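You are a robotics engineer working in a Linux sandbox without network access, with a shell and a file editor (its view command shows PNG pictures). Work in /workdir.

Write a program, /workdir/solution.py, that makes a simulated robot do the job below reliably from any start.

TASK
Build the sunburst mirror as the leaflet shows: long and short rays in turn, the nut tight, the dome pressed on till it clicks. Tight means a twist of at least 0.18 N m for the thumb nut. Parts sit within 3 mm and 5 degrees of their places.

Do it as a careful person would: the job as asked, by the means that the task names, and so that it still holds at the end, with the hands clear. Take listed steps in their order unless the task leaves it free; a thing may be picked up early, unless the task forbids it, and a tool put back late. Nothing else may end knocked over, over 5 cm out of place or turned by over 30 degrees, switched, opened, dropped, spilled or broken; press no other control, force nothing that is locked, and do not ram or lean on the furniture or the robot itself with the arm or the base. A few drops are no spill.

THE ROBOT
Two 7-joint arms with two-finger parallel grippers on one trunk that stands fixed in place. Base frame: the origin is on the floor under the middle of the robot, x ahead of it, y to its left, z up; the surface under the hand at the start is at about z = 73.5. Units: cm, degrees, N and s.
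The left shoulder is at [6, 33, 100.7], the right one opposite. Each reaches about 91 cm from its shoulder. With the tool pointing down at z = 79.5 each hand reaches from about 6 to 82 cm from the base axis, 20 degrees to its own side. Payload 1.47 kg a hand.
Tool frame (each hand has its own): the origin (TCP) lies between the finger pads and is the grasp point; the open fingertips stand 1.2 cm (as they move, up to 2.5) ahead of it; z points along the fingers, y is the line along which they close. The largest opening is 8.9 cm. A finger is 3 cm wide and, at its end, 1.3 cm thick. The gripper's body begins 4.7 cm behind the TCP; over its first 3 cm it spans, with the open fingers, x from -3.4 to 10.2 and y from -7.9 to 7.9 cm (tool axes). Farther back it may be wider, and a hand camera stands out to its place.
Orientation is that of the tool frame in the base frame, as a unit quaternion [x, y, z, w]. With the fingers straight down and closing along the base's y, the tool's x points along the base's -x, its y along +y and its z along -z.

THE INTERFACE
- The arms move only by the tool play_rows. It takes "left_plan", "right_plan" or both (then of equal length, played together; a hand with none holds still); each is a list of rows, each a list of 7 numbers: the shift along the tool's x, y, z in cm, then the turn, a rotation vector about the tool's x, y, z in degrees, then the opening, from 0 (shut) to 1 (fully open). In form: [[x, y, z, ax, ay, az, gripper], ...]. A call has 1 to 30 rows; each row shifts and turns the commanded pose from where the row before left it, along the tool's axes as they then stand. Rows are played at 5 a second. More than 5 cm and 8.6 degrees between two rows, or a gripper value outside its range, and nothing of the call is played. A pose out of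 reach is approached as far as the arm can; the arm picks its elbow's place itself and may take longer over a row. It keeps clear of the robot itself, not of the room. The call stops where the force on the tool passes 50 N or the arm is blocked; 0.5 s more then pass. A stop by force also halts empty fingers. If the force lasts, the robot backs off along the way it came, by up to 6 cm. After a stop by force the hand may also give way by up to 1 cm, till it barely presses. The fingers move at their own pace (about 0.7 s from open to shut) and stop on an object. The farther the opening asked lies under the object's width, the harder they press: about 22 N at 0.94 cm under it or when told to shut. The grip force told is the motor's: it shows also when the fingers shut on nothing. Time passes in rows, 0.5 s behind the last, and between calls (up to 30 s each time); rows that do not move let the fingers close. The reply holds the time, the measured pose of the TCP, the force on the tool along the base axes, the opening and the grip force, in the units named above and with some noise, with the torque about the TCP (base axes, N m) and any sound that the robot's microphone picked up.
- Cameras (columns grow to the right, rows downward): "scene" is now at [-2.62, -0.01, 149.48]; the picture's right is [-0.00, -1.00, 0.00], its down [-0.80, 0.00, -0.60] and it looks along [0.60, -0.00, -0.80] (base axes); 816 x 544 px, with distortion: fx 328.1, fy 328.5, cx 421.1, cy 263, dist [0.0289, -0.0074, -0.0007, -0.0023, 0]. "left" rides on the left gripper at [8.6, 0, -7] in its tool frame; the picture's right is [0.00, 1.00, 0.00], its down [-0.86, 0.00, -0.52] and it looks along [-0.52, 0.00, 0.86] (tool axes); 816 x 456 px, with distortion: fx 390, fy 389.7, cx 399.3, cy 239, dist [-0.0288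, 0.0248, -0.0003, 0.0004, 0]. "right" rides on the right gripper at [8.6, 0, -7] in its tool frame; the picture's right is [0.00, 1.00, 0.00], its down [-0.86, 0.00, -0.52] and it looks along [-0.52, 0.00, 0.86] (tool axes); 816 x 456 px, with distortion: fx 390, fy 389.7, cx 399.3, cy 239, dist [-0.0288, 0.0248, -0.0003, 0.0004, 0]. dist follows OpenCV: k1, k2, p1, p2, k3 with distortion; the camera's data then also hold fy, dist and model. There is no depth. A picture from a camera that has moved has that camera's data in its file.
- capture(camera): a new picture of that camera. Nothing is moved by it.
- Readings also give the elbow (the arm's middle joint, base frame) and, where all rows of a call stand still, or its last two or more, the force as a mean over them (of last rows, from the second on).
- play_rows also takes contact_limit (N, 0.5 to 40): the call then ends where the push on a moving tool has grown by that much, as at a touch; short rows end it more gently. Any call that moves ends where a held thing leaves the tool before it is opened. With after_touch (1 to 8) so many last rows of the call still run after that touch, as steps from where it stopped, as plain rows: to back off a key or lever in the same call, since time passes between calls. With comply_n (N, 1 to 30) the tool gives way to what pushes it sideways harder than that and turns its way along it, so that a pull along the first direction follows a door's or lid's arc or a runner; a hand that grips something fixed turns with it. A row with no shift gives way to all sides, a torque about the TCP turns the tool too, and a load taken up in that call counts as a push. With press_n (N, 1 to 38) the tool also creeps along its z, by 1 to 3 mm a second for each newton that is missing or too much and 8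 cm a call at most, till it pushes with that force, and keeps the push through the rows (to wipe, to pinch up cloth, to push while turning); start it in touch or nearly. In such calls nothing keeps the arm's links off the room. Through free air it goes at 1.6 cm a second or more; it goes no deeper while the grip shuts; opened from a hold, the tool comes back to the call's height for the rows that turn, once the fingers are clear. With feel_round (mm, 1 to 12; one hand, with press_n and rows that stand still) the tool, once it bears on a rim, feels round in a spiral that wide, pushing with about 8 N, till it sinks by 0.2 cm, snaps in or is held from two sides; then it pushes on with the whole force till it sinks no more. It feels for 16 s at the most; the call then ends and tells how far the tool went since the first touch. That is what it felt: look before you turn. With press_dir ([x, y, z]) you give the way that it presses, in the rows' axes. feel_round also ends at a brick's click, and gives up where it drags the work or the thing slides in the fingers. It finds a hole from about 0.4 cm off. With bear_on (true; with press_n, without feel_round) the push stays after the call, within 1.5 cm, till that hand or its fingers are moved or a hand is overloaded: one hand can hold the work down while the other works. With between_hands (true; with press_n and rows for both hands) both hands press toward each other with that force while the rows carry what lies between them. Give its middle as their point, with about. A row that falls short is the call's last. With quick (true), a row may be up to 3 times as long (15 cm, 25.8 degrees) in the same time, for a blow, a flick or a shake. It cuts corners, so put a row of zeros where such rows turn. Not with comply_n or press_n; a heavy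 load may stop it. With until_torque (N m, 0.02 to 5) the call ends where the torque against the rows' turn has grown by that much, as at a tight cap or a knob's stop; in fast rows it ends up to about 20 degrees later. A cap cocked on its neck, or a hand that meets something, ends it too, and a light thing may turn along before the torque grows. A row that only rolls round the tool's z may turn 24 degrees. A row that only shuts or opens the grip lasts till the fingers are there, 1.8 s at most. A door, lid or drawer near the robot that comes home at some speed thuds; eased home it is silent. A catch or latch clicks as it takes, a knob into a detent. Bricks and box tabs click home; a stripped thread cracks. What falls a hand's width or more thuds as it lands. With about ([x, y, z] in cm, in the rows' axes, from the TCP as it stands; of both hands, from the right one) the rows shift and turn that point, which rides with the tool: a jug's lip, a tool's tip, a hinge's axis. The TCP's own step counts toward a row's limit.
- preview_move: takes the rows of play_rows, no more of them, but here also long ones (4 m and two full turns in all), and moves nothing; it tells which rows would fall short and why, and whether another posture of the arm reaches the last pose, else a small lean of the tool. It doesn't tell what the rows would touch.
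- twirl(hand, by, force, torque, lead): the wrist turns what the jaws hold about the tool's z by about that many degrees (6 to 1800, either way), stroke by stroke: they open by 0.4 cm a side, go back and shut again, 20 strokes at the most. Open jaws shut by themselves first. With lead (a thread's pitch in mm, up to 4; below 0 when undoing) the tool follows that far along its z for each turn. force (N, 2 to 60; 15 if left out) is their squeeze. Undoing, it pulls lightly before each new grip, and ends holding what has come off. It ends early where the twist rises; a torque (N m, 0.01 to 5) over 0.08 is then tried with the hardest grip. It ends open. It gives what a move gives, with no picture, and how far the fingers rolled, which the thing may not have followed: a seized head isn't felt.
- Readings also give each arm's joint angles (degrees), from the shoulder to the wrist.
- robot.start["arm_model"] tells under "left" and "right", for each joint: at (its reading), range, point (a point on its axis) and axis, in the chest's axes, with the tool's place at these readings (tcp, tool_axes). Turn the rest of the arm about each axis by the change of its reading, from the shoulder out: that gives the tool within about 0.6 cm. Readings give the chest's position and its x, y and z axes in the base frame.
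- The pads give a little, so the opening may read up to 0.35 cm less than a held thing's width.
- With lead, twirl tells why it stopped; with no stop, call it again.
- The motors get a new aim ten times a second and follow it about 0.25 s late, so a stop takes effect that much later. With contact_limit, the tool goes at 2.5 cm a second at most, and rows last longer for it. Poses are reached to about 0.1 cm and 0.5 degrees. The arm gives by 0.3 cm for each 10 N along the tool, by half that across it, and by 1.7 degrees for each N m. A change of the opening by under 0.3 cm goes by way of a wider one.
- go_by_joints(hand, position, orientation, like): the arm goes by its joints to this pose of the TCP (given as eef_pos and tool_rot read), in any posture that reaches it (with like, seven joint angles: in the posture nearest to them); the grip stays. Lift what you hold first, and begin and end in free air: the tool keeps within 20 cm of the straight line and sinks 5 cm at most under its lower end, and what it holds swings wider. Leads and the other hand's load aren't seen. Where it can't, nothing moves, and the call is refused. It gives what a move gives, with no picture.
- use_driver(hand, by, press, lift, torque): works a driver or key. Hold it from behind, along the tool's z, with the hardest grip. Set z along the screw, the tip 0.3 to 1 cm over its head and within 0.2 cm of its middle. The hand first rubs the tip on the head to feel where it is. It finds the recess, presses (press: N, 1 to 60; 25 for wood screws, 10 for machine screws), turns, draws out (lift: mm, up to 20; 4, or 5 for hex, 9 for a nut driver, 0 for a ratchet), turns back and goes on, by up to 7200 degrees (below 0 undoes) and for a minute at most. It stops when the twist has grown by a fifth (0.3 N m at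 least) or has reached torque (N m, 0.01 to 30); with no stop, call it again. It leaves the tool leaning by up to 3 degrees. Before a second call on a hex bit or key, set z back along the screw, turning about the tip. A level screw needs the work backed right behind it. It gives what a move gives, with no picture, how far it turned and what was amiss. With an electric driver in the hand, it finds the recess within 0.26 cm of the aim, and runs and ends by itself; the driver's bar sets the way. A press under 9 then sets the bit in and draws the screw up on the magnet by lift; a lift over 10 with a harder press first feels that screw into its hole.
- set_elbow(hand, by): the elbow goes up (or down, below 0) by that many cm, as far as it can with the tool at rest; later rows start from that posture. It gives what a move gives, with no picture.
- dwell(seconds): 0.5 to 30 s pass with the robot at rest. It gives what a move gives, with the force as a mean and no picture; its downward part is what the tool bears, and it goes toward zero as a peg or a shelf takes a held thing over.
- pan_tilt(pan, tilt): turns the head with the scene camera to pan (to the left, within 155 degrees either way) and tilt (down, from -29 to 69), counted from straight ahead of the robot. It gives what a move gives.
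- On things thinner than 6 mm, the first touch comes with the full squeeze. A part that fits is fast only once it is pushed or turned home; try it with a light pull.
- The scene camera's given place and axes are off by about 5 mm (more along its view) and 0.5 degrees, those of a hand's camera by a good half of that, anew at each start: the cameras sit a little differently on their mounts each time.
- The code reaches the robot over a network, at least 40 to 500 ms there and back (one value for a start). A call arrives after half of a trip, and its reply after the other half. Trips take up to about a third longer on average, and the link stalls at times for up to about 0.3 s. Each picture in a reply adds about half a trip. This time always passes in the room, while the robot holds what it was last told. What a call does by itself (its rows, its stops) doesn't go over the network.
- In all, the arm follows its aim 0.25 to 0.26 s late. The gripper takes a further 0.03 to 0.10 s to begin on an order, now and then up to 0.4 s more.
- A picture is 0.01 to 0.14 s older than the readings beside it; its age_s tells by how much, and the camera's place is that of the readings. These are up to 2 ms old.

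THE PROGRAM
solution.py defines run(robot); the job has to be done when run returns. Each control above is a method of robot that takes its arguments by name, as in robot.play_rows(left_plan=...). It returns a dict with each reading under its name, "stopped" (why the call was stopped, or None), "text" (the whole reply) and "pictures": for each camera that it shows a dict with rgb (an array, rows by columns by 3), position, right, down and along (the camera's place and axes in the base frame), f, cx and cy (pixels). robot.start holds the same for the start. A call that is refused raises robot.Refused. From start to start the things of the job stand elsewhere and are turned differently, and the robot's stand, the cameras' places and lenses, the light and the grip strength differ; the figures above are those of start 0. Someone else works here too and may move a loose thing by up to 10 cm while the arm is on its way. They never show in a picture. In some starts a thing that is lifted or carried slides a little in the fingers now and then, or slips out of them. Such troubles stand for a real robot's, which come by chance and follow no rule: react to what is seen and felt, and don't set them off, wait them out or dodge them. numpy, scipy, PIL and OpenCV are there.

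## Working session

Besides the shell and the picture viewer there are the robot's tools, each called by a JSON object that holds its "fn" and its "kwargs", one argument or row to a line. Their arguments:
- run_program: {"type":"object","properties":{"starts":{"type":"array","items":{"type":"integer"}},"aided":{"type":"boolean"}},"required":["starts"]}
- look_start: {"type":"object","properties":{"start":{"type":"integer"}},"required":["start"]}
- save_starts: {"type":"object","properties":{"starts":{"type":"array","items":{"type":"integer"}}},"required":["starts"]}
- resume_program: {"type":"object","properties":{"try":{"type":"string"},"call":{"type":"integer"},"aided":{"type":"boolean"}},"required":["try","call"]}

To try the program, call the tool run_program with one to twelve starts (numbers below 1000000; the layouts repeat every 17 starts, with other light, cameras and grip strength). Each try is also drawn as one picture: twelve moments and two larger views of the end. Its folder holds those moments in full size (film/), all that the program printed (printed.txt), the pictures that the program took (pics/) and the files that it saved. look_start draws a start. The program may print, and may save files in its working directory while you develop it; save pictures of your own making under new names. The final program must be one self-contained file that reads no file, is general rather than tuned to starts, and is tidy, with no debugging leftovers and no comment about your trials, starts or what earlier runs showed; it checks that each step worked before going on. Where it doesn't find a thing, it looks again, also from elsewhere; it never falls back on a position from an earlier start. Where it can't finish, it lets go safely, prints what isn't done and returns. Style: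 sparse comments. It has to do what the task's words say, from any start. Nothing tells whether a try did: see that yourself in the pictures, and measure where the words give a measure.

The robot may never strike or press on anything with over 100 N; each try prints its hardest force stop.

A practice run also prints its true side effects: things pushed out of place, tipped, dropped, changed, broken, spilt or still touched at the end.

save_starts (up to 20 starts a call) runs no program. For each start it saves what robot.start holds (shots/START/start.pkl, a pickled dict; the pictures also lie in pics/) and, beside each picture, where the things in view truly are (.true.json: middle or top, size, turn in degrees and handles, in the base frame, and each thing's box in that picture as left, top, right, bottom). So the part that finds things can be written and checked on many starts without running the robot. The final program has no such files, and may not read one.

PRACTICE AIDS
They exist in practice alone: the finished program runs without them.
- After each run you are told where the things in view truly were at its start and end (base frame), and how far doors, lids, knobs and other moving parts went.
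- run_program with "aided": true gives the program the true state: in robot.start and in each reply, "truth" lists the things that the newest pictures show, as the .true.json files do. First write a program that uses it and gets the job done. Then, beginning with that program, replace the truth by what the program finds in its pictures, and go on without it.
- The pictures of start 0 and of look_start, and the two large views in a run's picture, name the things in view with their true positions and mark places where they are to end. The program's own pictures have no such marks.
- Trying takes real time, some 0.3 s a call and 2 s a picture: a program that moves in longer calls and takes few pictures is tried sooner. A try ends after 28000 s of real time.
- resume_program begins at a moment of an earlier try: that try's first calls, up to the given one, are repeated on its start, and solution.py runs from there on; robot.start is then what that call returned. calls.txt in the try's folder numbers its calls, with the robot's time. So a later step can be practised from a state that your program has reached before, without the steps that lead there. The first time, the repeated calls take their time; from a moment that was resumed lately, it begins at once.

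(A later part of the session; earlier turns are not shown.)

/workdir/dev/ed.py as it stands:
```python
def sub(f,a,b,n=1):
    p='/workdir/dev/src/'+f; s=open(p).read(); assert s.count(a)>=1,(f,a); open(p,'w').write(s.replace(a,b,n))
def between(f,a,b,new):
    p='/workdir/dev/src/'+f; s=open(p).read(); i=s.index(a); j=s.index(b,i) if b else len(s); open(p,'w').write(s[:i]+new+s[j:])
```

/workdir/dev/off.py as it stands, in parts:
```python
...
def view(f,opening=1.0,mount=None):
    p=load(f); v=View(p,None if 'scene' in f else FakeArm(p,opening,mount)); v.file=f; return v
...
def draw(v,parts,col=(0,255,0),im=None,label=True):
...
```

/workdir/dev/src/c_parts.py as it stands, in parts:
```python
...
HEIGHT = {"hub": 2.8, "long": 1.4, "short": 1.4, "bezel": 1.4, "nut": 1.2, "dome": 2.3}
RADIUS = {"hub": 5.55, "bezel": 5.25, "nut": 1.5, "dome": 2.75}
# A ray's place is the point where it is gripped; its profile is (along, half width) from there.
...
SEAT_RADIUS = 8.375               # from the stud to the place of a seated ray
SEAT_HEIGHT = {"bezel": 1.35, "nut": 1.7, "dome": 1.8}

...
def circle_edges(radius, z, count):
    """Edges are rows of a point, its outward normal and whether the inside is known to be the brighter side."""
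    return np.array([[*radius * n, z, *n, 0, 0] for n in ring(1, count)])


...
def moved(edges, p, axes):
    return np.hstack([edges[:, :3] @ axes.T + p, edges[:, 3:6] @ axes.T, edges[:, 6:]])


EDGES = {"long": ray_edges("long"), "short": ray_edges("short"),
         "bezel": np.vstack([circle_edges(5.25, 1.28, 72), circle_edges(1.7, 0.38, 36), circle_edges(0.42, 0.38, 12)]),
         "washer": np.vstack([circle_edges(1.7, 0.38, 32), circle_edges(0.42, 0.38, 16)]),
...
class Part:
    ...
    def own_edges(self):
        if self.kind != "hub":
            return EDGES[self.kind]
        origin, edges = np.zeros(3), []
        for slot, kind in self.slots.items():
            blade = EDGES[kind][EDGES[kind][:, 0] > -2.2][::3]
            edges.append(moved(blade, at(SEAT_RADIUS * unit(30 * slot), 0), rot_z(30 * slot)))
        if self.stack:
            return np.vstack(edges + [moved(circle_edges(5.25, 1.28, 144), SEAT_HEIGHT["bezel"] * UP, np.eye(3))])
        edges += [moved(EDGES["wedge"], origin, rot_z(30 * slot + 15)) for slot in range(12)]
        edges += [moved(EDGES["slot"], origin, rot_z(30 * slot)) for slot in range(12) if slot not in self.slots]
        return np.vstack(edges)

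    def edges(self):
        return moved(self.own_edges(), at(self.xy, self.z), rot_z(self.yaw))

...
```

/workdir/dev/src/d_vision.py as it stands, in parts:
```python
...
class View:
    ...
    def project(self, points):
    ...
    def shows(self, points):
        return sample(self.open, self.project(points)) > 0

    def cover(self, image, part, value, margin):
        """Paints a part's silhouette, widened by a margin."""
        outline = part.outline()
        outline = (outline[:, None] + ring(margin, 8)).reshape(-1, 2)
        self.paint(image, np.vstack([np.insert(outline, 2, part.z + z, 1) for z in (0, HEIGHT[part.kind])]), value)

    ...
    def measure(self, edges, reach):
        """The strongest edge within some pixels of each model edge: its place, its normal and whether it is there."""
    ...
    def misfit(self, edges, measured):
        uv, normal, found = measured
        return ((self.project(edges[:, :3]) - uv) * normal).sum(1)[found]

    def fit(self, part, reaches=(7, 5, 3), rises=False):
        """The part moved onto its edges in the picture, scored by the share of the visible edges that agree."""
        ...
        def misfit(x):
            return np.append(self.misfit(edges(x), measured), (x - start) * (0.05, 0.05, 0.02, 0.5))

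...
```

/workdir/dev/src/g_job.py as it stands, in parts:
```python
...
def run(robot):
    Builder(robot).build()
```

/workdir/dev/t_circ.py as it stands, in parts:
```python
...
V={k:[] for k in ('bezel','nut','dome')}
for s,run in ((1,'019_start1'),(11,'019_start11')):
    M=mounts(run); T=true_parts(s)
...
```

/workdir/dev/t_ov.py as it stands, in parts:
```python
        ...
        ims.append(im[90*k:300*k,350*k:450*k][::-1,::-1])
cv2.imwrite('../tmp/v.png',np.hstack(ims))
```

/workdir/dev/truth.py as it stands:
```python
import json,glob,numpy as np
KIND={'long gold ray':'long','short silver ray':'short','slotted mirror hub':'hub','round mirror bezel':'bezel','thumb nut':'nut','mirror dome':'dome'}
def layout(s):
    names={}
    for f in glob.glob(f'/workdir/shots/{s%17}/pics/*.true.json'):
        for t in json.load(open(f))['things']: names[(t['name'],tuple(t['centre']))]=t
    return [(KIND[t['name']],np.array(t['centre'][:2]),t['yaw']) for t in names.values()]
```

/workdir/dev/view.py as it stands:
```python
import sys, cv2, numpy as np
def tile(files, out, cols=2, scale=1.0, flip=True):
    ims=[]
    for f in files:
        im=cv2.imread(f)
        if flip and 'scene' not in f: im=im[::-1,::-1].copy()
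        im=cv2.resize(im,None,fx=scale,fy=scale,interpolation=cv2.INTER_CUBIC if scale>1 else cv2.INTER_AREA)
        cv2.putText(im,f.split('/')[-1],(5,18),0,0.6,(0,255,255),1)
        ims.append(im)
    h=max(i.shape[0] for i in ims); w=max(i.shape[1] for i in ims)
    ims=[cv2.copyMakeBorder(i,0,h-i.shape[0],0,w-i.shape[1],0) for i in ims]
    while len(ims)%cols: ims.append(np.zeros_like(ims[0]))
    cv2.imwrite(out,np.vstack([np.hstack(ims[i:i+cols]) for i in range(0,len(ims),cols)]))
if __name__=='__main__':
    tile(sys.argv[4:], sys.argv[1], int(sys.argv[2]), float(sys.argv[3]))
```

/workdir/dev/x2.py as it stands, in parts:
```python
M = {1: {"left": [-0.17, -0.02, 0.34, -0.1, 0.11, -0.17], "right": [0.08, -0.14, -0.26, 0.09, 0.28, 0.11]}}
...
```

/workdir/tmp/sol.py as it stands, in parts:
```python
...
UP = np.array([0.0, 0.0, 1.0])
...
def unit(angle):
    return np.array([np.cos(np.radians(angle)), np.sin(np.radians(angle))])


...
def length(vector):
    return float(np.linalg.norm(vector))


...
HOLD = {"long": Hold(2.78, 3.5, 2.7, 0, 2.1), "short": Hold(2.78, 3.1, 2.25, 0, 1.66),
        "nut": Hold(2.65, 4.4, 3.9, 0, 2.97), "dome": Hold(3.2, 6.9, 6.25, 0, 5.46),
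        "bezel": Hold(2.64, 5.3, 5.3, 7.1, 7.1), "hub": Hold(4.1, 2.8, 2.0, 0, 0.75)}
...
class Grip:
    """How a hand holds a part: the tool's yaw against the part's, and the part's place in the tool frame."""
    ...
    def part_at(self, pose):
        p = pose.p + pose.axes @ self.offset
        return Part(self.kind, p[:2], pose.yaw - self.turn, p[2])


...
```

```bash
cd /workdir; cut -c1-260 runs/022_start1/log.txt | sed 's/ z0.00//; s/ | true/ |/; s/stopped in row \([0-9]*\).*measured one/STOP\1/' | sed -n '76,203p' | grep -v "stroke None" | cut -c1-170; grep -c HEARD runs/022_start1/log.txt; grep -n drag runs/019_start1/log.txt
```

```text
 504 sight <hub 54.61 2.30 -98.8 s1.20> | [-0.01, -0.0] z 74.9 yaw 20.0
 510 stroke STOP4 [54.7, 2.28, 78.01] -22.47 [-0.04, -0.06, 0.03] 2.89 | [0.09, -0.0] z 75.9 yaw -170.0
 516 TROUBLE the hub has been moved
 527 sight <hub 54.70 2.32 -51.3 s1.25> | [-0.0, -0.02] z 74.9 yaw 8.0
 533 stroke STOP4 [54.87, 2.34, 78.06] 0.21 [0.04, 0.01, -0.01] 2.95 | [0.1, 0.08] z 75.9 yaw -171.0
 537 sight <hub 54.80 2.39 -51.7 s1.16> | [-0.0, 0.01] z 74.9 yaw 7.0
 547 pin [-0.01, -0.08, -0.32] [-5.5, 1.1, 11.7] [-55.4, -57.4, 114.6, 142.0, -6.1, -0.3, 2.1] | [-0.0, 0.01] z 74.9 yaw 8.0
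 549 stroke STOP4 [54.82, 2.42, 78.1] -0.12 [-0.03, -0.05, 0.03] 2.91 | [-0.0, 0.01] z 75.9 yaw -171.0
 564 stroke STOP25 [54.74, 2.36, 78.1] -65.11 [0.01, 0.0, -0.09] 2.91 | [-0.0, -0.09] z 75.9 yaw 3.0
 709 TROUBLE the hub has been moved
 719 sight <hub 54.64 2.23 -1.3 s1.18> | [-0.04, -0.03] z 74.9 yaw 178.0
 725 stroke STOP4 [54.65, 2.11, 77.89] -1.01 [-0.07, 0.03, 0.03] 2.89 | [-0.04, -0.03] z 75.9 yaw 0.0
 729 sight <hub 54.69 2.16 8.0 s1.22> | [-0.09, 0.04] z 74.9 yaw -173.0
 741 pin [-0.03, -0.03, -0.32] [-4.8, 1.4, 13.9] [-1.9, 16.6, 21.5, 143.2, 135.1, 30.1, -76.5] | [-0.09, 0.04] z 74.9 yaw -173.0
 743 stroke STOP6 [54.67, 2.09, 78.1] -6.82 [0.03, -0.01, -0.16] 2.92 | [-0.09, -0.06] z 75.9 yaw 0.0
 753 stroke STOP27 [54.73, 2.03, 78.14] -73.58 [-0.02, -0.01, -0.13] 2.93 | [0.01, 0.04] z 75.9 yaw -126.0
 907 TROUBLE the hub has been moved
 917 sight <hub 54.50 2.40 42.6 s1.16> | [0.0, 0.1] z 74.9 yaw -19.0
 923 stroke STOP4 [54.5, 2.2, 78.07] -0.97 [0.05, -0.06, 0.08] 2.87 | [-0.1, -0.1] z 75.9 yaw 151.0
 927 sight <hub 54.44 2.24 43.4 s1.17> | [-0.04, 0.06] z 74.9 yaw -18.0
 941 pin [-0.0, 0.01, -0.33] [-2.8, 3.7, 12.7] [24.0, 14.5, 17.6, 146.4, -140.9, 35.9, 69.2] | [-0.04, 0.06] z 74.9 yaw -18.0
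 943 stroke STOP6 [54.37, 2.34, 78.13] -6.26 [-0.01, 0.01, -0.08] 2.93 | [-0.04, 0.06] z 75.9 yaw 151.0
 946 stroke STOP27 [54.38, 2.26, 78.07] -73.50 [0.0, 0.02, -0.1] 2.91 | [-0.04, -0.04] z 75.9 yaw 85.0
1111 TROUBLE the hub has been moved
0
5:  58 drag <long 63.14 20.08 -177.9 z0.00 s1.79> False [-12.37, -6.55]
45: 206 drag <long 81.99 16.06 110.3 z0.00 s1.86> False [-4.79, 15.27]
46: 222 drag <long 80.65 23.14 110.5 z0.00 s1.58> False [-8.87, 4.62]
47: 237 drag <long 78.22 24.81 111.1 z0.00 s1.68> False [-6.96, 0.79]
106: 460 drag <short 74.60 -7.67 -120.0 z0.00 s1.74> False [-7.51, -2.77]
```

View /workdir/runs/022_start1/film.png

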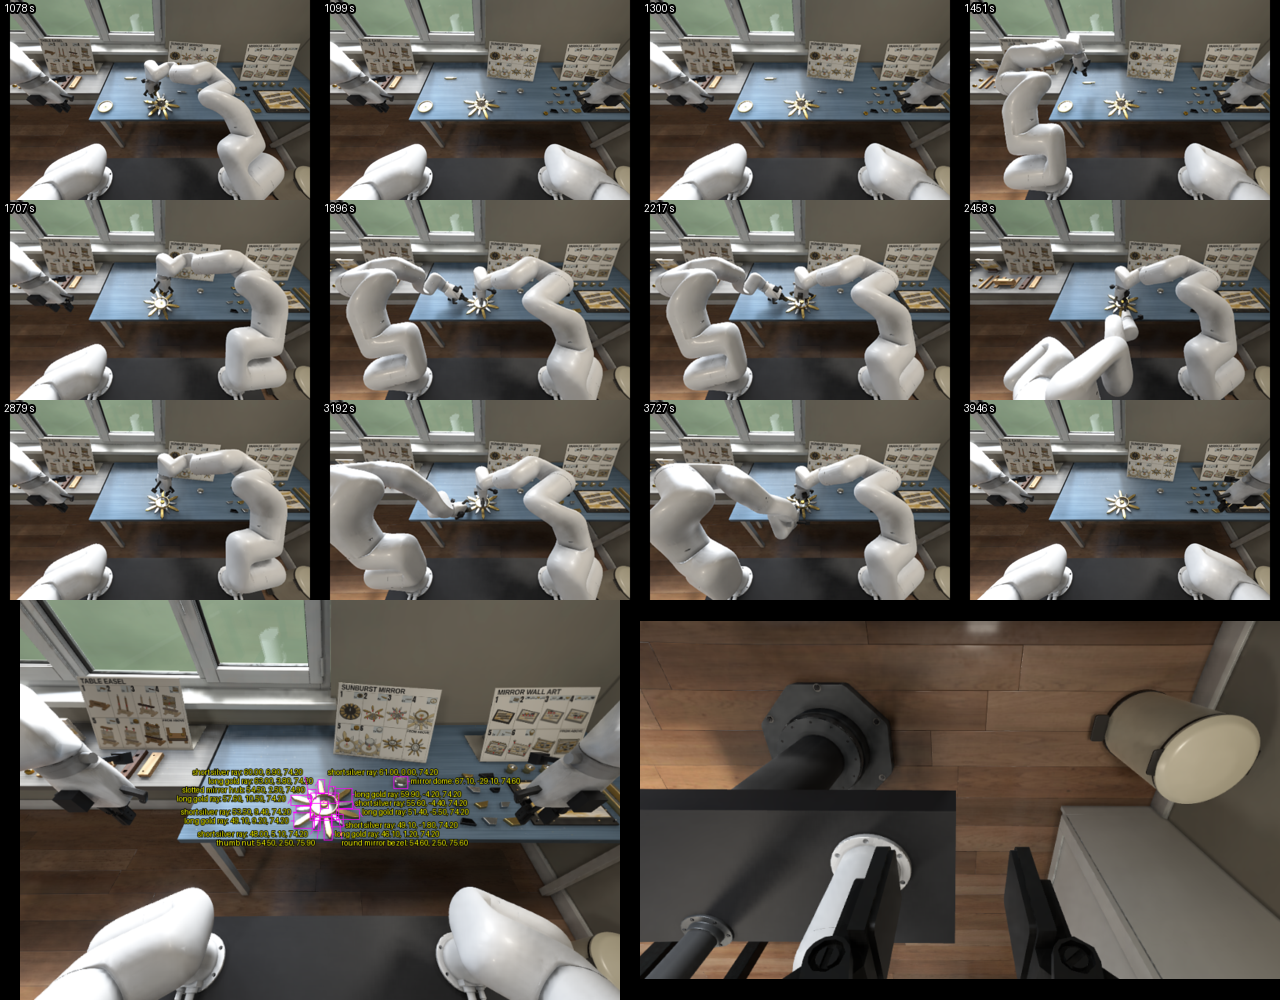

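```bash
cd /workdir/dev; head -3 ../runs/022_start1/calls.txt; grep -c capture ../runs/022_start1/calls.txt; ls ../runs/022_start1/pics/*.png | wc -l; sed -n '500,512p' ../runs/022_start1/calls.txt | tr '\n' ';'; ls ../runs/022_start1/pics/*.png | head -8 | tr '\n' ' '
```

```text
1 1.4 s play_rows
2 4.8 s go_by_joints
3 6.2 s play_rows
188
82
500 1084.8 s play_rows;501 1086.4 s play_rows;502 1081.1 s play_rows;503 1082.2 s dwell;504 1083.4 s play_rows;505 1084.6 s go_by_joints;506 1087.0 s play_rows;507 1089.6 s go_by_joints;508 1089.7 s capture;509 1091.2 s play_rows;510 1092.1 s go_by_joints;511 1094.1 s play_rows;512 1095.1 s go_by_joints;../runs/022_start1/pics/1076_right.png ../runs/022_start1/pics/1087_right.png ../runs/022_start1/pics/1089_right.png ../runs/022_start1/pics/1093_right.png ../runs/022_start1/pics/1095_right.png ../runs/022_start1/pics/1098_right.png ../runs/022_start1/pics/1100_right.png ../runs/022_start1/pics/1110_right.png 
```

```bash
cd /workdir/dev; cat > idx.py <<'E'
import glob,re,sys,os
def pics(run,skip=None):
    """call number (as in log.txt) -> picture file"""
    caps=[int(l.split()[0]) for l in open(f'/workdir/runs/{run}/calls.txt') if 'capture' in l]
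    fs=sorted([f for f in glob.glob(f'/workdir/runs/{run}/pics/*.png') if '/000_' not in f],key=lambda f:int(re.findall(r'/(\d+)_[a-z]+.png',f)[0]))
    if skip is None: skip={'022_start1':502}.get(run,0)
    return {c-skip:f for c,f in zip(caps[::-1],fs[::-1])}
def mounts(run):
    m={}
    if run.startswith('022'): run='019_start1'
    for l in open(f'/workdir/runs/{run}/log.txt'):
        w=l.split()
        if len(w)>2 and w[1]=='mount' and 'None' not in l: m[w[2]]=eval(l[l.index('['):l.index(']')+1])
    return m
if __name__=='__main__':
    p=pics(sys.argv[1]); print(' '.join(p[int(c)] for c in sys.argv[2:]))
E
cat > t_h2.py <<'E'
from off import *
from idx import *
P=pics('022_start1'); M=mounts('022_start1')
sl={10: 'long', 1: 'short', 8: 'long', 11: 'short', 4: 'long', 3: 'short', 7: 'short', 6: 'long', 9: 'short', 0: 'long'}
full={**sl,2:'long',5:'short'}
ims=[]
for c,xy,yaw,s,st,op in ((172,(53.97,3.06),-100.5,sl,[],2.1),(223,(53.98,3.02),-100.7,full,[],7.1),(253,(53.95,3.16),-100.9,full,['bezel'],3),(504,(54.61,2.3),-98.8,full,['bezel','nut'],4.4)):
    f=P[c]; v=view(f,op,np.array(M['left' if 'left' in f else 'right']))
    if c==172: v.cover(v.open,Grip(v.arm,'long',180,2.78*UP).part_at(v.arm.pose),0,.5)
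    if c==223: v.cover(v.open,Grip(v.arm,'bezel',180,2.64*UP).part_at(v.arm.pose),0,.5)
    if c==253: v.cover(v.open,Grip(v.arm,'nut',180,2.64*UP).part_at(v.arm.pose),0,.5)
    h=v.fit(Part('hub',np.array(xy),yaw,slots=s,stack=st)); print(c,h.xy,h.yaw,h.score,v.shows(h.edges()[:,:3]).mean())
    im=draw(v,[]); E=h.edges(); m=v.measure(E,3); e=((v.project(E[:,:3])-m[0])*m[1]).sum(1)
    for u,ee,ok in zip(v.project(E[:,:3]),e,m[2]):
        if abs(u).max()<2000: cv2.circle(im,tuple(int(round(x)) for x in u),1,(255,0,255) if not ok else (0,255,0) if abs(ee)<1.3 else (0,0,255),-1)
    ims.append(im[::-1,::-1])
cv2.imwrite('../tmp/v.png',np.vstack([np.hstack(ims[:2]),np.hstack(ims[2:])]))
E
python3 t_h2.py
```

```text
172 [53.94  3.08] -100.74330552352049 0.5060240963855421 0.6561264822134387
223 [53.96  3.05] -100.87315642251252 0.49523809523809526 0.4069767441860465
253 [53.99  3.09] -101.04328920101429 0.55 0.6432748538011696
504 [54.61  2.3 ] -98.7577229062335 0.5288135593220339 0.8625730994152047
```

View /workdir/tmp/v.png

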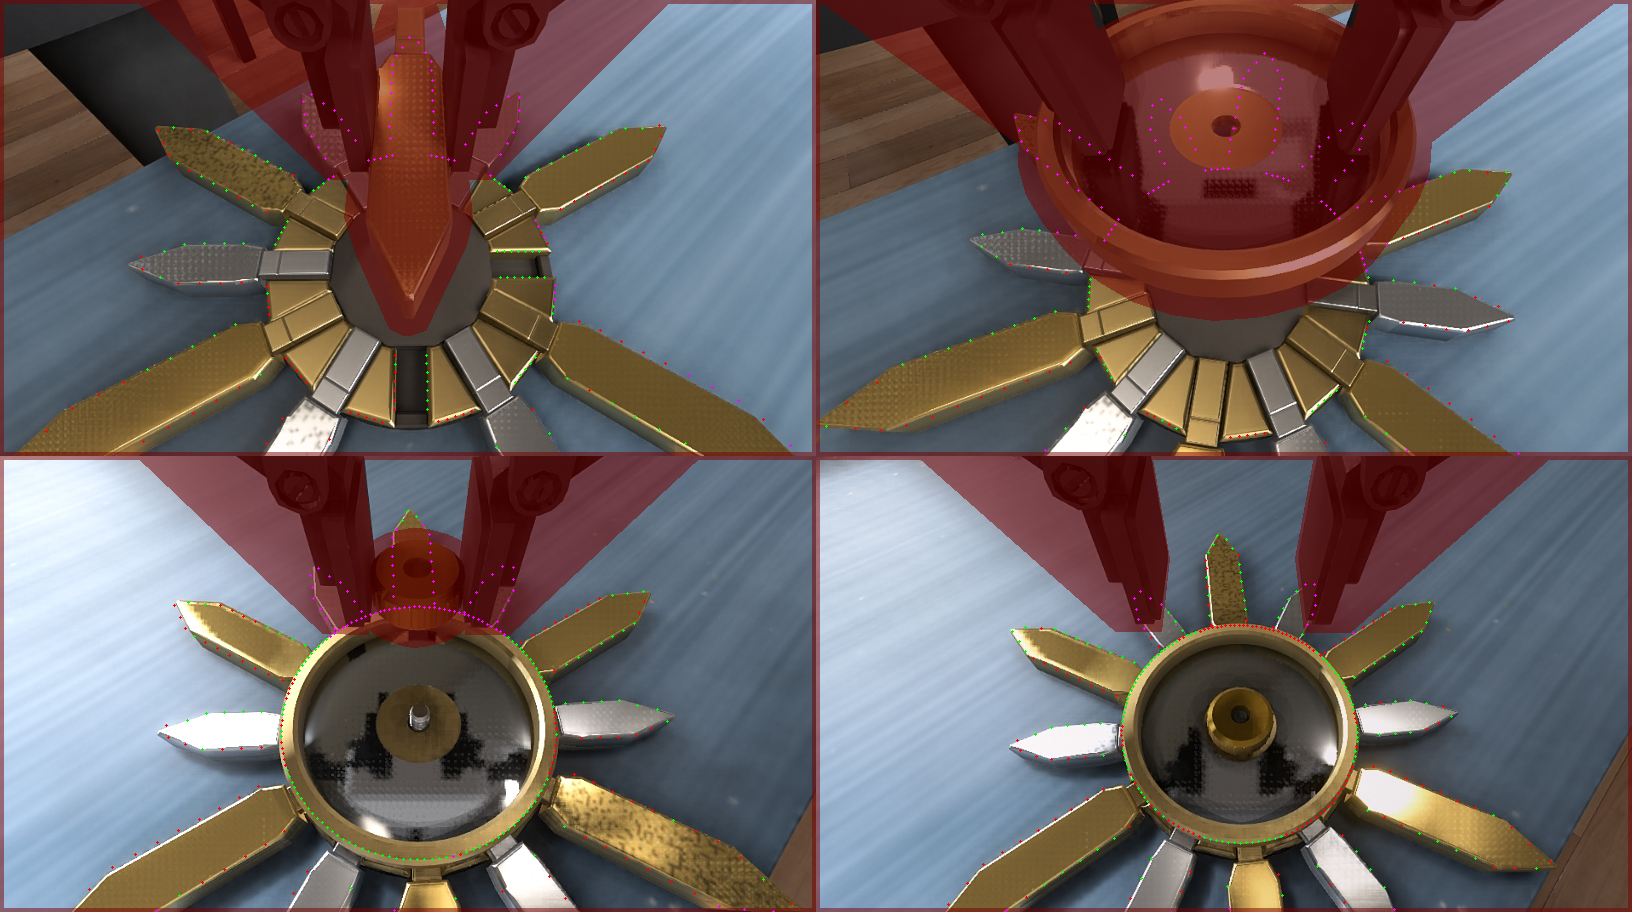

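```bash
cd /workdir/dev; python3 - <<'E'
from ed import *
sub('c_parts.py','circle_edges(5.25, 1.28, 72)','circle_edges(5.33, 1.2, 72)')
sub('c_parts.py','''            return np.vstack(edges + [moved(circle_edges(5.25, 1.28, 144), SEAT_HEIGHT["bezel"] * UP, np.eye(3))])''',
'''            shown = [circle_edges(5.33, 1.2, 96)] + [circle_edges(1.7, 0.38, 64)] * (self.stack == ["bezel"])
            return np.vstack(edges + [moved(np.vstack(shown), SEAT_HEIGHT["bezel"] * UP, np.eye(3))])''')
sub('c_parts.py','SEAT_HEIGHT = {"bezel": 1.35, "nut": 1.7, "dome": 1.8}','SEAT_HEIGHT = {"bezel": 1.4, "nut": 1.8, "dome": 1.85}')
sub('c_parts.py','"bezel": 5.25, "nut"','"bezel": 5.35, "nut"')
E
cat > t_h3.py <<'E'
from off import *
from idx import *
rng=np.random.default_rng(0)
def sc(v,h,tol):
    E=h.edges(); m=v.measure(E,3); return (abs(v.misfit(E,m))<tol).sum()/max(v.shows(E[:,:3]).sum(),.35*len(E))
rows=[]
for run in ('019_start1','019_start11','022_start1'):
    P=pics(run); M=mounts(run); L=open(f'/workdir/runs/{run}/log.txt').readlines(); slots={}; stack=[]; held=None
    if run[:3]=='022': slots={10: 'long', 1: 'short', 8: 'long', 11: 'short', 4: 'long', 3: 'short', 7: 'short', 6: 'long', 9: 'short', 0: 'long'}
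    for i,l in enumerate(L):
        w=l.split(); nx=L[i+1].split() if i+1<len(L) else ['','']
        if w[1]=='grasp': held=(w[3][1:],float(l.split('>')[1].split()[0])); 
        if w[1]=='insert': slot=int(w[2])
        if w[1]=='sight' and w[2]=='<hub':
            if nx[1]=='seat': slots[slot]=nx[2][1:]; held=None
            if nx[1]=='stacked': stack.append(nx[2][1:]); held=None
            if int(w[0])>504 and run[:3]=='022': break
            f=P[int(w[0])]; arm='left' if 'left' in f else 'right'
            if arm not in M or int(w[0])<90 or (i%2 and run[:3]=='019'): pass
            else:
                v=view(f,HOLD[held[0]].held if held else 4,np.array(M[arm]))
                if held: v.cover(v.open,Grip(v.arm,held[0],held[1],2.7*UP).part_at(v.arm.pose),0,.5)
                h0=Part('hub',np.array([float(w[3]),float(w[4])]),float(w[5]),slots=dict(slots),stack=list(stack)); h=v.fit(h0)
                bad=[v.fit(replace(h,xy=h.xy+d*unit(rng.uniform(0,360)),yaw=h.yaw+y)) for d,y in ((.6,0),(1,0),(2,0),(3,5),(0,8),(0,15))]
                bad=[b for b in bad if length(b.xy-h.xy)>.15 or abs(b.yaw-h.yaw)>1.5]
                rows.append((len(slots)+len(stack),*[x for t in (1.3,2) for x in (sc(v,h,t),max([0]+[sc(v,b,t) for b in bad]))]))
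            if nx[1]=='seat' and 'TROUBLE' in L[i+2]: del slots[slot]
R=np.array(rows)
for lo,hi in ((0,2),(3,6),(7,12),(13,13),(14,14)):
    r=R[(R[:,0]>=lo)&(R[:,0]<=hi)]; print(lo,hi,len(r),'min/med good',r[:,1].min().round(2),np.median(r[:,1]).round(2),'max/med bad',r[:,2].max().round(2),np.median(r[:,2]).round(2),'| tol2',r[:,3].min().round(2),np.median(r[:,3]).round(2),r[:,4].max().round(2),np.median(r[:,4]).round(2))
E
python3 t_h3.py
```

```text
0 2 4 min/med good 0.65 0.75 max/med bad 0.18 0.17 | tol2 0.79 0.82 0.24 0.23
3 6 19 min/med good 0.63 0.74 max/med bad 0.39 0.17 | tol2 0.73 0.85 0.51 0.22
7 12 26 min/med good 0.61 0.68 max/med bad 0.25 0.19 | tol2 0.71 0.82 0.32 0.25
13 13 2 min/med good 0.58 0.59 max/med bad 0.43 0.41 | tol2 0.72 0.75 0.54 0.5
14 14 4 min/med good 0.52 0.59 max/med bad 0.45 0.41 | tol2 0.71 0.74 0.51 0.48
```

```bash
cd /workdir; sed -n '540,560p;583,600p' runs/022_start1/calls.txt | tr '\n' ';'; python3 dev/view.py tmp/v.png 2 0.8 $(python3 dev/idx.py 022_start1 41 84 99 114)
```

```text
540 1146.2 s go_by_joints;541 1177.4 s play_rows;542 1183.8 s play_rows;543 1184.0 s capture;544 1186.9 s play_rows;545 1187.8 s play_rows;546 1191.1 s play_rows;547 1192.1 s play_rows;548 1197.5 s play_rows;549 1199.3 s play_rows;550 1204.8 s play_rows;551 1204.9 s capture;552 1212.0 s play_rows;553 1212.1 s capture;554 1216.0 s play_rows;555 1219.2 s go_by_joints;556 1220.4 s play_rows;557 1221.4 s play_rows;558 1222.5 s pan_tilt;559 1222.6 s capture;560 1226.9 s play_rows;583 1269.0 s go_by_joints;584 1300.2 s play_rows;585 1306.6 s play_rows;586 1306.7 s capture;587 1309.7 s play_rows;588 1310.5 s play_rows;589 1311.3 s play_rows;590 1312.1 s play_rows;591 1315.3 s play_rows;592 1316.3 s play_rows;593 1321.3 s play_rows;594 1323.1 s play_rows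;595 1329.0 s play_rows;596 1329.1 s capture;597 1336.5 s play_rows;598 1336.6 s capture;599 1341.0 s play_rows;600 1346.6 s play_rows;
```

View /workdir/tmp/v.png

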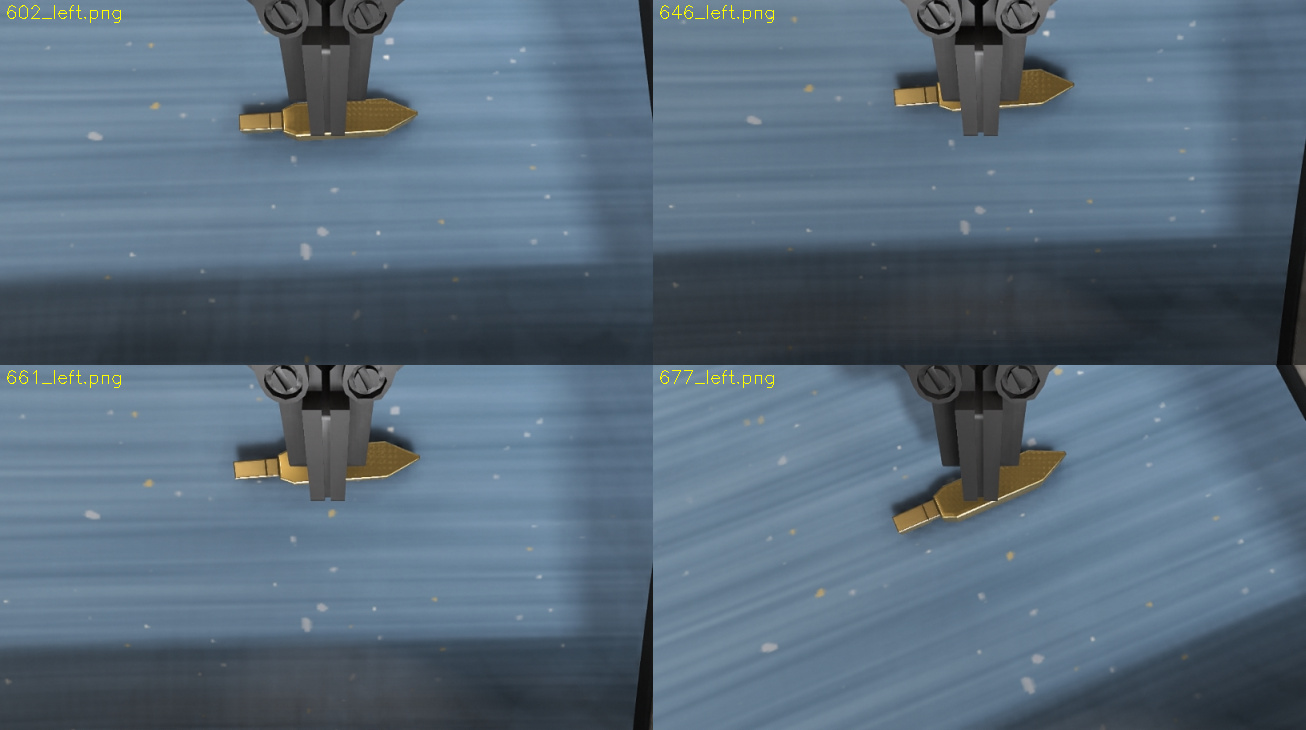

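```bash
cd /workdir && cat dev/build.sh && wc -l dev/src/* && cat dev/src/a_base.py dev/src/b_arm.py dev/src/c_parts.py
```

```text
cd /workdir && cat dev/src/*.py dev/note.py > solution.py && python3 -m py_compile solution.py
   54 dev/src/a_base.py
  188 dev/src/b_arm.py
  114 dev/src/c_parts.py
  229 dev/src/d_vision.py
  145 dev/src/e_scene.py
  222 dev/src/f_plan.py
  543 dev/src/g_job.py
 1495 total
"""Builds the sunburst mirror. Units: cm, degrees, N; positions are in the base frame."""
import itertools
from dataclasses import dataclass, field, replace

import cv2
import numpy as np
from scipy import fft, ndimage
from scipy.optimize import least_squares, linear_sum_assignment
from scipy.spatial.transform import Rotation

TABLE = 73.5
HIGH = 104.0                      # a TCP height that clears everything on the table
FULL_OPENING = 8.9
UP = np.array([0.0, 0.0, 1.0])


class Trouble(Exception):
    """A step did not work out; the scene has to be looked at again."""


def rot(vector):
    return Rotation.from_rotvec(vector, degrees=True).as_matrix()


def rot_z(angle):
    c, s = np.cos(np.radians(angle)), np.sin(np.radians(angle))
    return np.array([[c, -s, 0.0], [s, c, 0.0], [0.0, 0.0, 1.0]])


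def unit(angle):
    return np.array([np.cos(np.radians(angle)), np.sin(np.radians(angle))])


def heading(vector):
    return float(np.degrees(np.arctan2(vector[1], vector[0])))


def wrap(angle, period=360.0):
    return (angle + period / 2) % period - period / 2


def at(xy, z):
    return np.array([xy[0], xy[1], z], float)


def length(vector):
    return float(np.linalg.norm(vector))


def tip_ahead(opening):
    """How far the fingertips stand ahead of the TCP at this opening."""
    return float(np.interp(opening, [0, 0.8, 2.2, 3.6, 4.9, 6.7, 8.9], [2.42, 2.5, 2.53, 2.49, 2.33, 1.96, 1.25]))


# ---------------------------------------------------------------- arms

@dataclass
class Pose:
    """A tool pose: yaw is where the hand camera looks, tilt a rotation vector away from fingers-down."""
    p: np.ndarray
    yaw: float
    tilt: np.ndarray = None

    def __post_init__(self):
        self.p = np.array(self.p, float)
        self.tilt = np.zeros(3) if self.tilt is None else np.array(self.tilt, float)

    @classmethod
    def of(cls, p, axes):
        normal = np.cross(-UP, axes[:, 2])
        tilt = normal / max(length(normal), 1e-9) * np.degrees(np.arctan2(length(normal), -axes[2, 2]))
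        return cls(p, heading(-(rot(-tilt) @ axes)[:, 0]), tilt)

    @property
    def axes(self):
        return rot(self.tilt) @ rot_z(self.yaw) @ np.diag([-1.0, 1.0, -1.0])

    def shifted(self, by):
        return Pose(self.p + by, self.yaw, self.tilt)

    def raised(self, by):
        return self.shifted(by * UP)

    def height(self, z):
        return Pose(at(self.p, z), self.yaw, self.tilt)


def lean(direction, angle):
    """The tilt that swings the fingertips toward a heading."""
    return angle * at(unit(direction - 90), 0)


class Arm:
    WRIST_GAP = 38                # the last joint is kept this far from its dead point
    SPAN = 64.0                   # from the shoulder to the wrist, with the elbow still bent

    def __init__(self, robot, name, readings):
        self.robot, self.name, self.readings = robot, name, readings
        self.side = 1 if name == "left" else -1
        self.shoulder = np.array(readings["chest position"]) + robot.start["arm_model"][name]["point"][0]
        self.park = Pose([30, 46 * self.side, HIGH], 180)
        self.mount = np.zeros(6)
        self.gap = min(self.opening, FULL_OPENING)
        self.aim = self.pose
        self.grip = None

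    @property
    def pose(self):
        axes = Rotation.from_quat(self.readings[self.name + "_tool_rot"]).as_matrix()
        return Pose.of(self.readings[self.name + "_eef_pos"], axes)

    @property
    def opening(self):
        return self.readings[self.name + "_opening"]

    @property
    def joints(self):
        return self.readings[self.name + "_joint angles"]

    def azimuth(self, p):
        return heading(p[:2] - self.shoulder[:2])

    def twist(self, pose):
        """The roll of the wrist from its middle position."""
        return (pose.yaw - self.azimuth(pose.p)) % 360 - 180

    def reaches(self, pose, spare=0.0):
        wrist = pose.p - 24.7 * pose.axes[:, 2] - self.shoulder
        back = rot(pose.tilt) @ at(unit(heading(wrist)), 0)
        return (abs(self.twist(pose)) < 180 - self.WRIST_GAP and length(wrist[:2]) > 19
                and length(wrist - 7.6 * back) < self.SPAN - spare)

    def forearm(self, pose):
        """Points between the wrist and where the elbow will be."""
        wrist = pose.p - 24.7 * pose.axes[:, 2]
        return np.linspace(wrist, 0.35 * wrist + 0.65 * self.shoulder + 22 * UP, 8)

    def call(self, control, **arguments):
        try:
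            reply = getattr(self.robot, control)(**arguments)
        except self.robot.Refused as refusal:
            self.aim = self.pose
            raise Trouble(f"the {self.name} arm refused: {refusal}")
        self.readings.update(reply)
        return reply

    def course(self, start, goal, twist, step):
        """Poses on the straight way to the goal, with the wrist turning through its middle."""
        def between(t):
            p = start.p + t * (goal.p - start.p)
            yaw = self.azimuth(p) + 180 + twist + t * (self.twist(goal) - twist)
            return Pose(p, yaw, start.tilt + t * (goal.tilt - start.tilt))

        fine = np.linspace(0, 1, 13)
        poses = [between(t) for t in fine]
        effort = [max(length(b.p - a.p) / step, (abs(wrap(b.yaw - a.yaw)) + length(b.tilt - a.tilt)) / 7.5)
                  for a, b in zip(poses, poses[1:])]
        effort = np.concatenate([[0], np.cumsum(np.maximum(effort, 1e-6))])
        pace = np.ones(int(np.ceil(effort[-1])))
        if step > 1 and effort[-1] > 0.5:
            pace = np.concatenate([[0.4], pace, [0.4, 0.15]])
        return [between(t) for t in np.interp(np.cumsum(pace) / pace.sum() * effort[-1], effort, fine)]

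    def twist_now(self):
        rough = self.side * self.joints[6]
        return rough + wrap(self.twist(self.aim) - rough)

    def play(self, rows, **options):
        rows = [[float(v) for v in row[:6]] + [float(np.clip(row[6] / FULL_OPENING, 0, 1))] for row in rows]
        for first in range(0, len(rows), 30):
            reply = self.call("play_rows", **{self.name + "_plan": rows[first:first + 30]}, **options)
            if reply["stopped"] or "out of reach" in reply["text"]:
                self.aim = self.pose
                return reply["stopped"] or "out of reach"
        return None

    def follow(self, poses, **options):
        rows = []
        for pose in poses:
            axes = self.aim.axes.T
            turn = Rotation.from_matrix(axes @ pose.axes).as_rotvec(degrees=True)
            rows.append([*axes @ (pose.p - self.aim.p), *turn, self.gap])
            self.aim = pose
        return self.play(rows, **options)

    def move(self, *goals, step=4.0, **options):
        """Goes through the goals; returns why it stopped short, if it did."""
        poses, start, twist = [], self.aim, self.twist_now()
        for goal in goals:
            poses += self.course(start, goal, twist, step)
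            start, twist = goal, self.twist(goal)
        return self.follow(poses, **options)

    def go(self, *goals, **options):
        stopped = self.move(*goals, **options)
        if stopped:
            raise Trouble(f"the {self.name} arm was {stopped}")

    def settle(self, goal):
        """Goes to a nearby pose and takes out what the arm falls short by."""
        self.go(goal, step=2.0)
        for _ in range(3):
            pose = self.pose
            shift, turn = goal.p - pose.p, wrap(goal.yaw - pose.yaw)
            if length(shift[:2]) < 0.04 and abs(shift[2]) < 0.1 and abs(turn) < 0.4:
                break
            self.go(Pose(self.aim.p + shift, self.aim.yaw + turn, self.aim.tilt), step=1.0)

    def lower(self, z, limit=3.0, step=0.2):
        """Sinks to a height, or until it touches something; returns whether it did."""
        return bool(self.move(self.aim.raised(z - self.pose.p[2]), step=step, contact_limit=limit))

    def sink(self, z, slack):
        """Sinks to a height, going round in small circles under light pressure where it catches; returns whether it got there."""
        self.lower(z - 0.35, 2.0, 0.12)
        for radius in (0.12, 0.22, 0.3):
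            if self.pose.p[2] < z + slack:
                break
            points = np.vstack([np.zeros(2), ring(radius, 8), (radius, 0), np.zeros(2)])
            self.play([[*step, 0, 0, 0, 0, self.gap] for step in np.diff(points, axis=0)], press_n=2)
            self.aim = self.pose
            note("  stir", radius, self.pose.p[2] - z)
        return self.pose.p[2] < z + slack

    def rise(self, by):
        self.go(self.aim.raised(by), step=2.0)

    def set_gap(self, gap):
        self.gap = gap
        self.play([[0, 0, 0, 0, 0, 0, gap]] * 2)

    def unwind(self, pose):
        """Goes to a pose in free air with the elbow straight above the arm."""
        like = [-self.side * self.azimuth(pose.p), -30, 0, 140, 0, 70, self.side * self.twist(pose)]
        self.call("go_by_joints", hand=self.name, position=pose.p.tolist(), like=[float(v) for v in like],
                  orientation=Rotation.from_matrix(pose.axes).as_quat().tolist())
        self.aim = pose

    def picture(self):
        return View(self.robot.capture(camera=self.name)["pictures"][self.name], self)




# ---------------------------------------------------------------- parts

RAYS = ("long", "short")
NEEDED = {"hub": 1, "long": 6, "short": 6, "bezel": 1, "nut": 1, "dome": 1}
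HEIGHT = {"hub": 2.8, "long": 1.4, "short": 1.4, "bezel": 1.4, "nut": 1.2, "dome": 2.3}
RADIUS = {"hub": 5.55, "bezel": 5.35, "nut": 1.5, "dome": 2.75}
# A ray's place is the point where it is gripped; its profile is (along, half width) from there.
PROFILE = {"long": np.array([(0, 0.49), (2.65, 0.49), (2.65, 0.7), (3.4, 1.05), (8.9, 1.05), (10.85, 0.08)]) - (5.3, 0),
           "short": np.array([(0, 0.49), (2.65, 0.49), (2.65, 0.7), (3.45, 0.83), (5.8, 0.83), (7.75, 0.08)]) - (5.3, 0)}
SEAT_RADIUS = 8.375               # from the stud to the place of a seated ray
SEAT_HEIGHT = {"bezel": 1.4, "nut": 1.8, "dome": 1.85}


def ring(radius, count):
    return radius * unit(np.arange(count) * 360 / count).T


def circle_edges(radius, z, count):
    """Edges are rows of a point, its outward normal and whether the inside is known to be the brighter side."""
    return np.array([[*radius * n, z, *n, 0, 0] for n in ring(1, count)])


def ray_edges(kind):
    rows = [[PROFILE[kind][0, 0], y, 1.4, -1, 0, 0, 0] for y in np.linspace(-0.3, 0.3, 6)]
    for a, b in zip(PROFILE[kind], PROFILE[kind][1:]):
        count = int(length(b - a) / 0.25)
        along = (b - a) / length(b - a)
        for t, side in itertools.product(range(count), (1, -1)):
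            x, y = a + (t + 0.5) / count * (b - a)
            rows.append([x, side * y, 1.4 if y < 0.5 else 1.3, -along[1], side * along[0], 0, 0])
    return np.array(rows)


def moved(edges, p, axes):
    return np.hstack([edges[:, :3] @ axes.T + p, edges[:, 3:6] @ axes.T, edges[:, 6:]])


EDGES = {"long": ray_edges("long"), "short": ray_edges("short"),
         "bezel": np.vstack([circle_edges(5.33, 1.2, 72), circle_edges(1.7, 0.38, 36), circle_edges(0.42, 0.38, 12)]),
         "washer": np.vstack([circle_edges(1.7, 0.38, 32), circle_edges(0.42, 0.38, 16)]),
         "nut": np.vstack([circle_edges(1.27, 1.2, 32), circle_edges(0.42, 1.2, 24)]),
         "dome": circle_edges(2.62, 1.9, 56),
         "slot": np.array([[r, side * 0.54, 1.1, 0, -side, 0, 1] for r in np.linspace(3.4, 5.1, 7) for side in (1, -1)]),
         "wedge": np.array([[5.5, y, 1.1, 1, 0, 0, 1] for y in np.linspace(-0.55, 0.55, 5)])}


@dataclass(eq=False)
class Part:
    kind: str
    xy: np.ndarray
    yaw: float = 0.0
    z: float = TABLE
    score: float = 0.0
    view: object = None                            # where it was last seen
    slots: dict = field(default_factory=dict)      # of the hub: the kind of ray in each filled slot
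    stack: list = field(default_factory=list)      # of the hub: what is on its stud

    def seat(self, kind, slot=None):
        """A part of this kind in its place on the hub."""
        if kind not in RAYS:
            return Part(kind, self.xy, self.yaw, self.z + SEAT_HEIGHT[kind])
        yaw = self.yaw + 30 * slot
        return Part(kind, self.xy + SEAT_RADIUS * unit(yaw), yaw, self.z)

    def pieces(self):
        return [self] + [self.seat(kind, slot) for slot, kind in self.slots.items()] + [self.seat(k) for k in self.stack]

    def own_edges(self):
        if self.kind != "hub":
            return EDGES[self.kind]
        origin, edges = np.zeros(3), []
        for slot, kind in self.slots.items():
            blade = EDGES[kind][EDGES[kind][:, 0] > -2.2][::3]
            edges.append(moved(blade, at(SEAT_RADIUS * unit(30 * slot), 0), rot_z(30 * slot)))
        if self.stack:
            shown = [circle_edges(5.33, 1.2, 96)] + [circle_edges(1.7, 0.38, 64)] * (self.stack == ["bezel"])
            return np.vstack(edges + [moved(np.vstack(shown), SEAT_HEIGHT["bezel"] * UP, np.eye(3))])
        edges += [moved(EDGES["wedge"], origin, rot_z(30 * slot + 15)) for slot in range(12)]
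        edges += [moved(EDGES["slot"], origin, rot_z(30 * slot)) for slot in range(12) if slot not in self.slots]
        return np.vstack(edges)

    def edges(self):
        return moved(self.own_edges(), at(self.xy, self.z), rot_z(self.yaw))

    def outline(self):
        if self.kind not in RAYS:
            return self.xy + ring(RADIUS[self.kind], 32)
        half = PROFILE[self.kind]
        return self.xy + np.vstack([half, half[::-1] * (1, -1)]) @ rot_z(self.yaw)[:2, :2].T

    def distance(self, points):
        """From points to the outline; below zero inside."""
        offset = np.asarray(points)[..., :2] - self.xy
        if self.kind not in RAYS:
            return np.linalg.norm(offset, axis=-1) - RADIUS[self.kind]
        x, y = offset @ unit(self.yaw), abs(offset @ unit(self.yaw + 90))
        along, width = PROFILE[self.kind].T
        beyond, beside = np.maximum(along[0] - x, x - along[-1]), y - np.interp(x, along, width)
        return np.hypot(np.maximum(beyond, 0), np.maximum(beside, 0)) + np.minimum(np.maximum(beyond, beside), 0)

    def gap_to(self, other):
        return float(min(a.distance(b.rim()).min() for a, b in ((self, other), (other, self))))

    def rim(self):
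        """Points all along the outline, and the middle."""
        corners = self.outline()
        shares = np.linspace(0, 1, 8 if self.kind in RAYS else 1, endpoint=False)[:, None, None]
        return np.vstack([*(corners + shares * (np.roll(corners, -1, 0) - corners)), self.xy])

    def overlaps(self, other):
        """Whether the two take up much the same place."""
        return length(self.xy - other.xy) < 8 and max(np.mean(a.distance(b.rim()) < 0.6) for a, b in ((self, other), (other, self))) > 0.5
```

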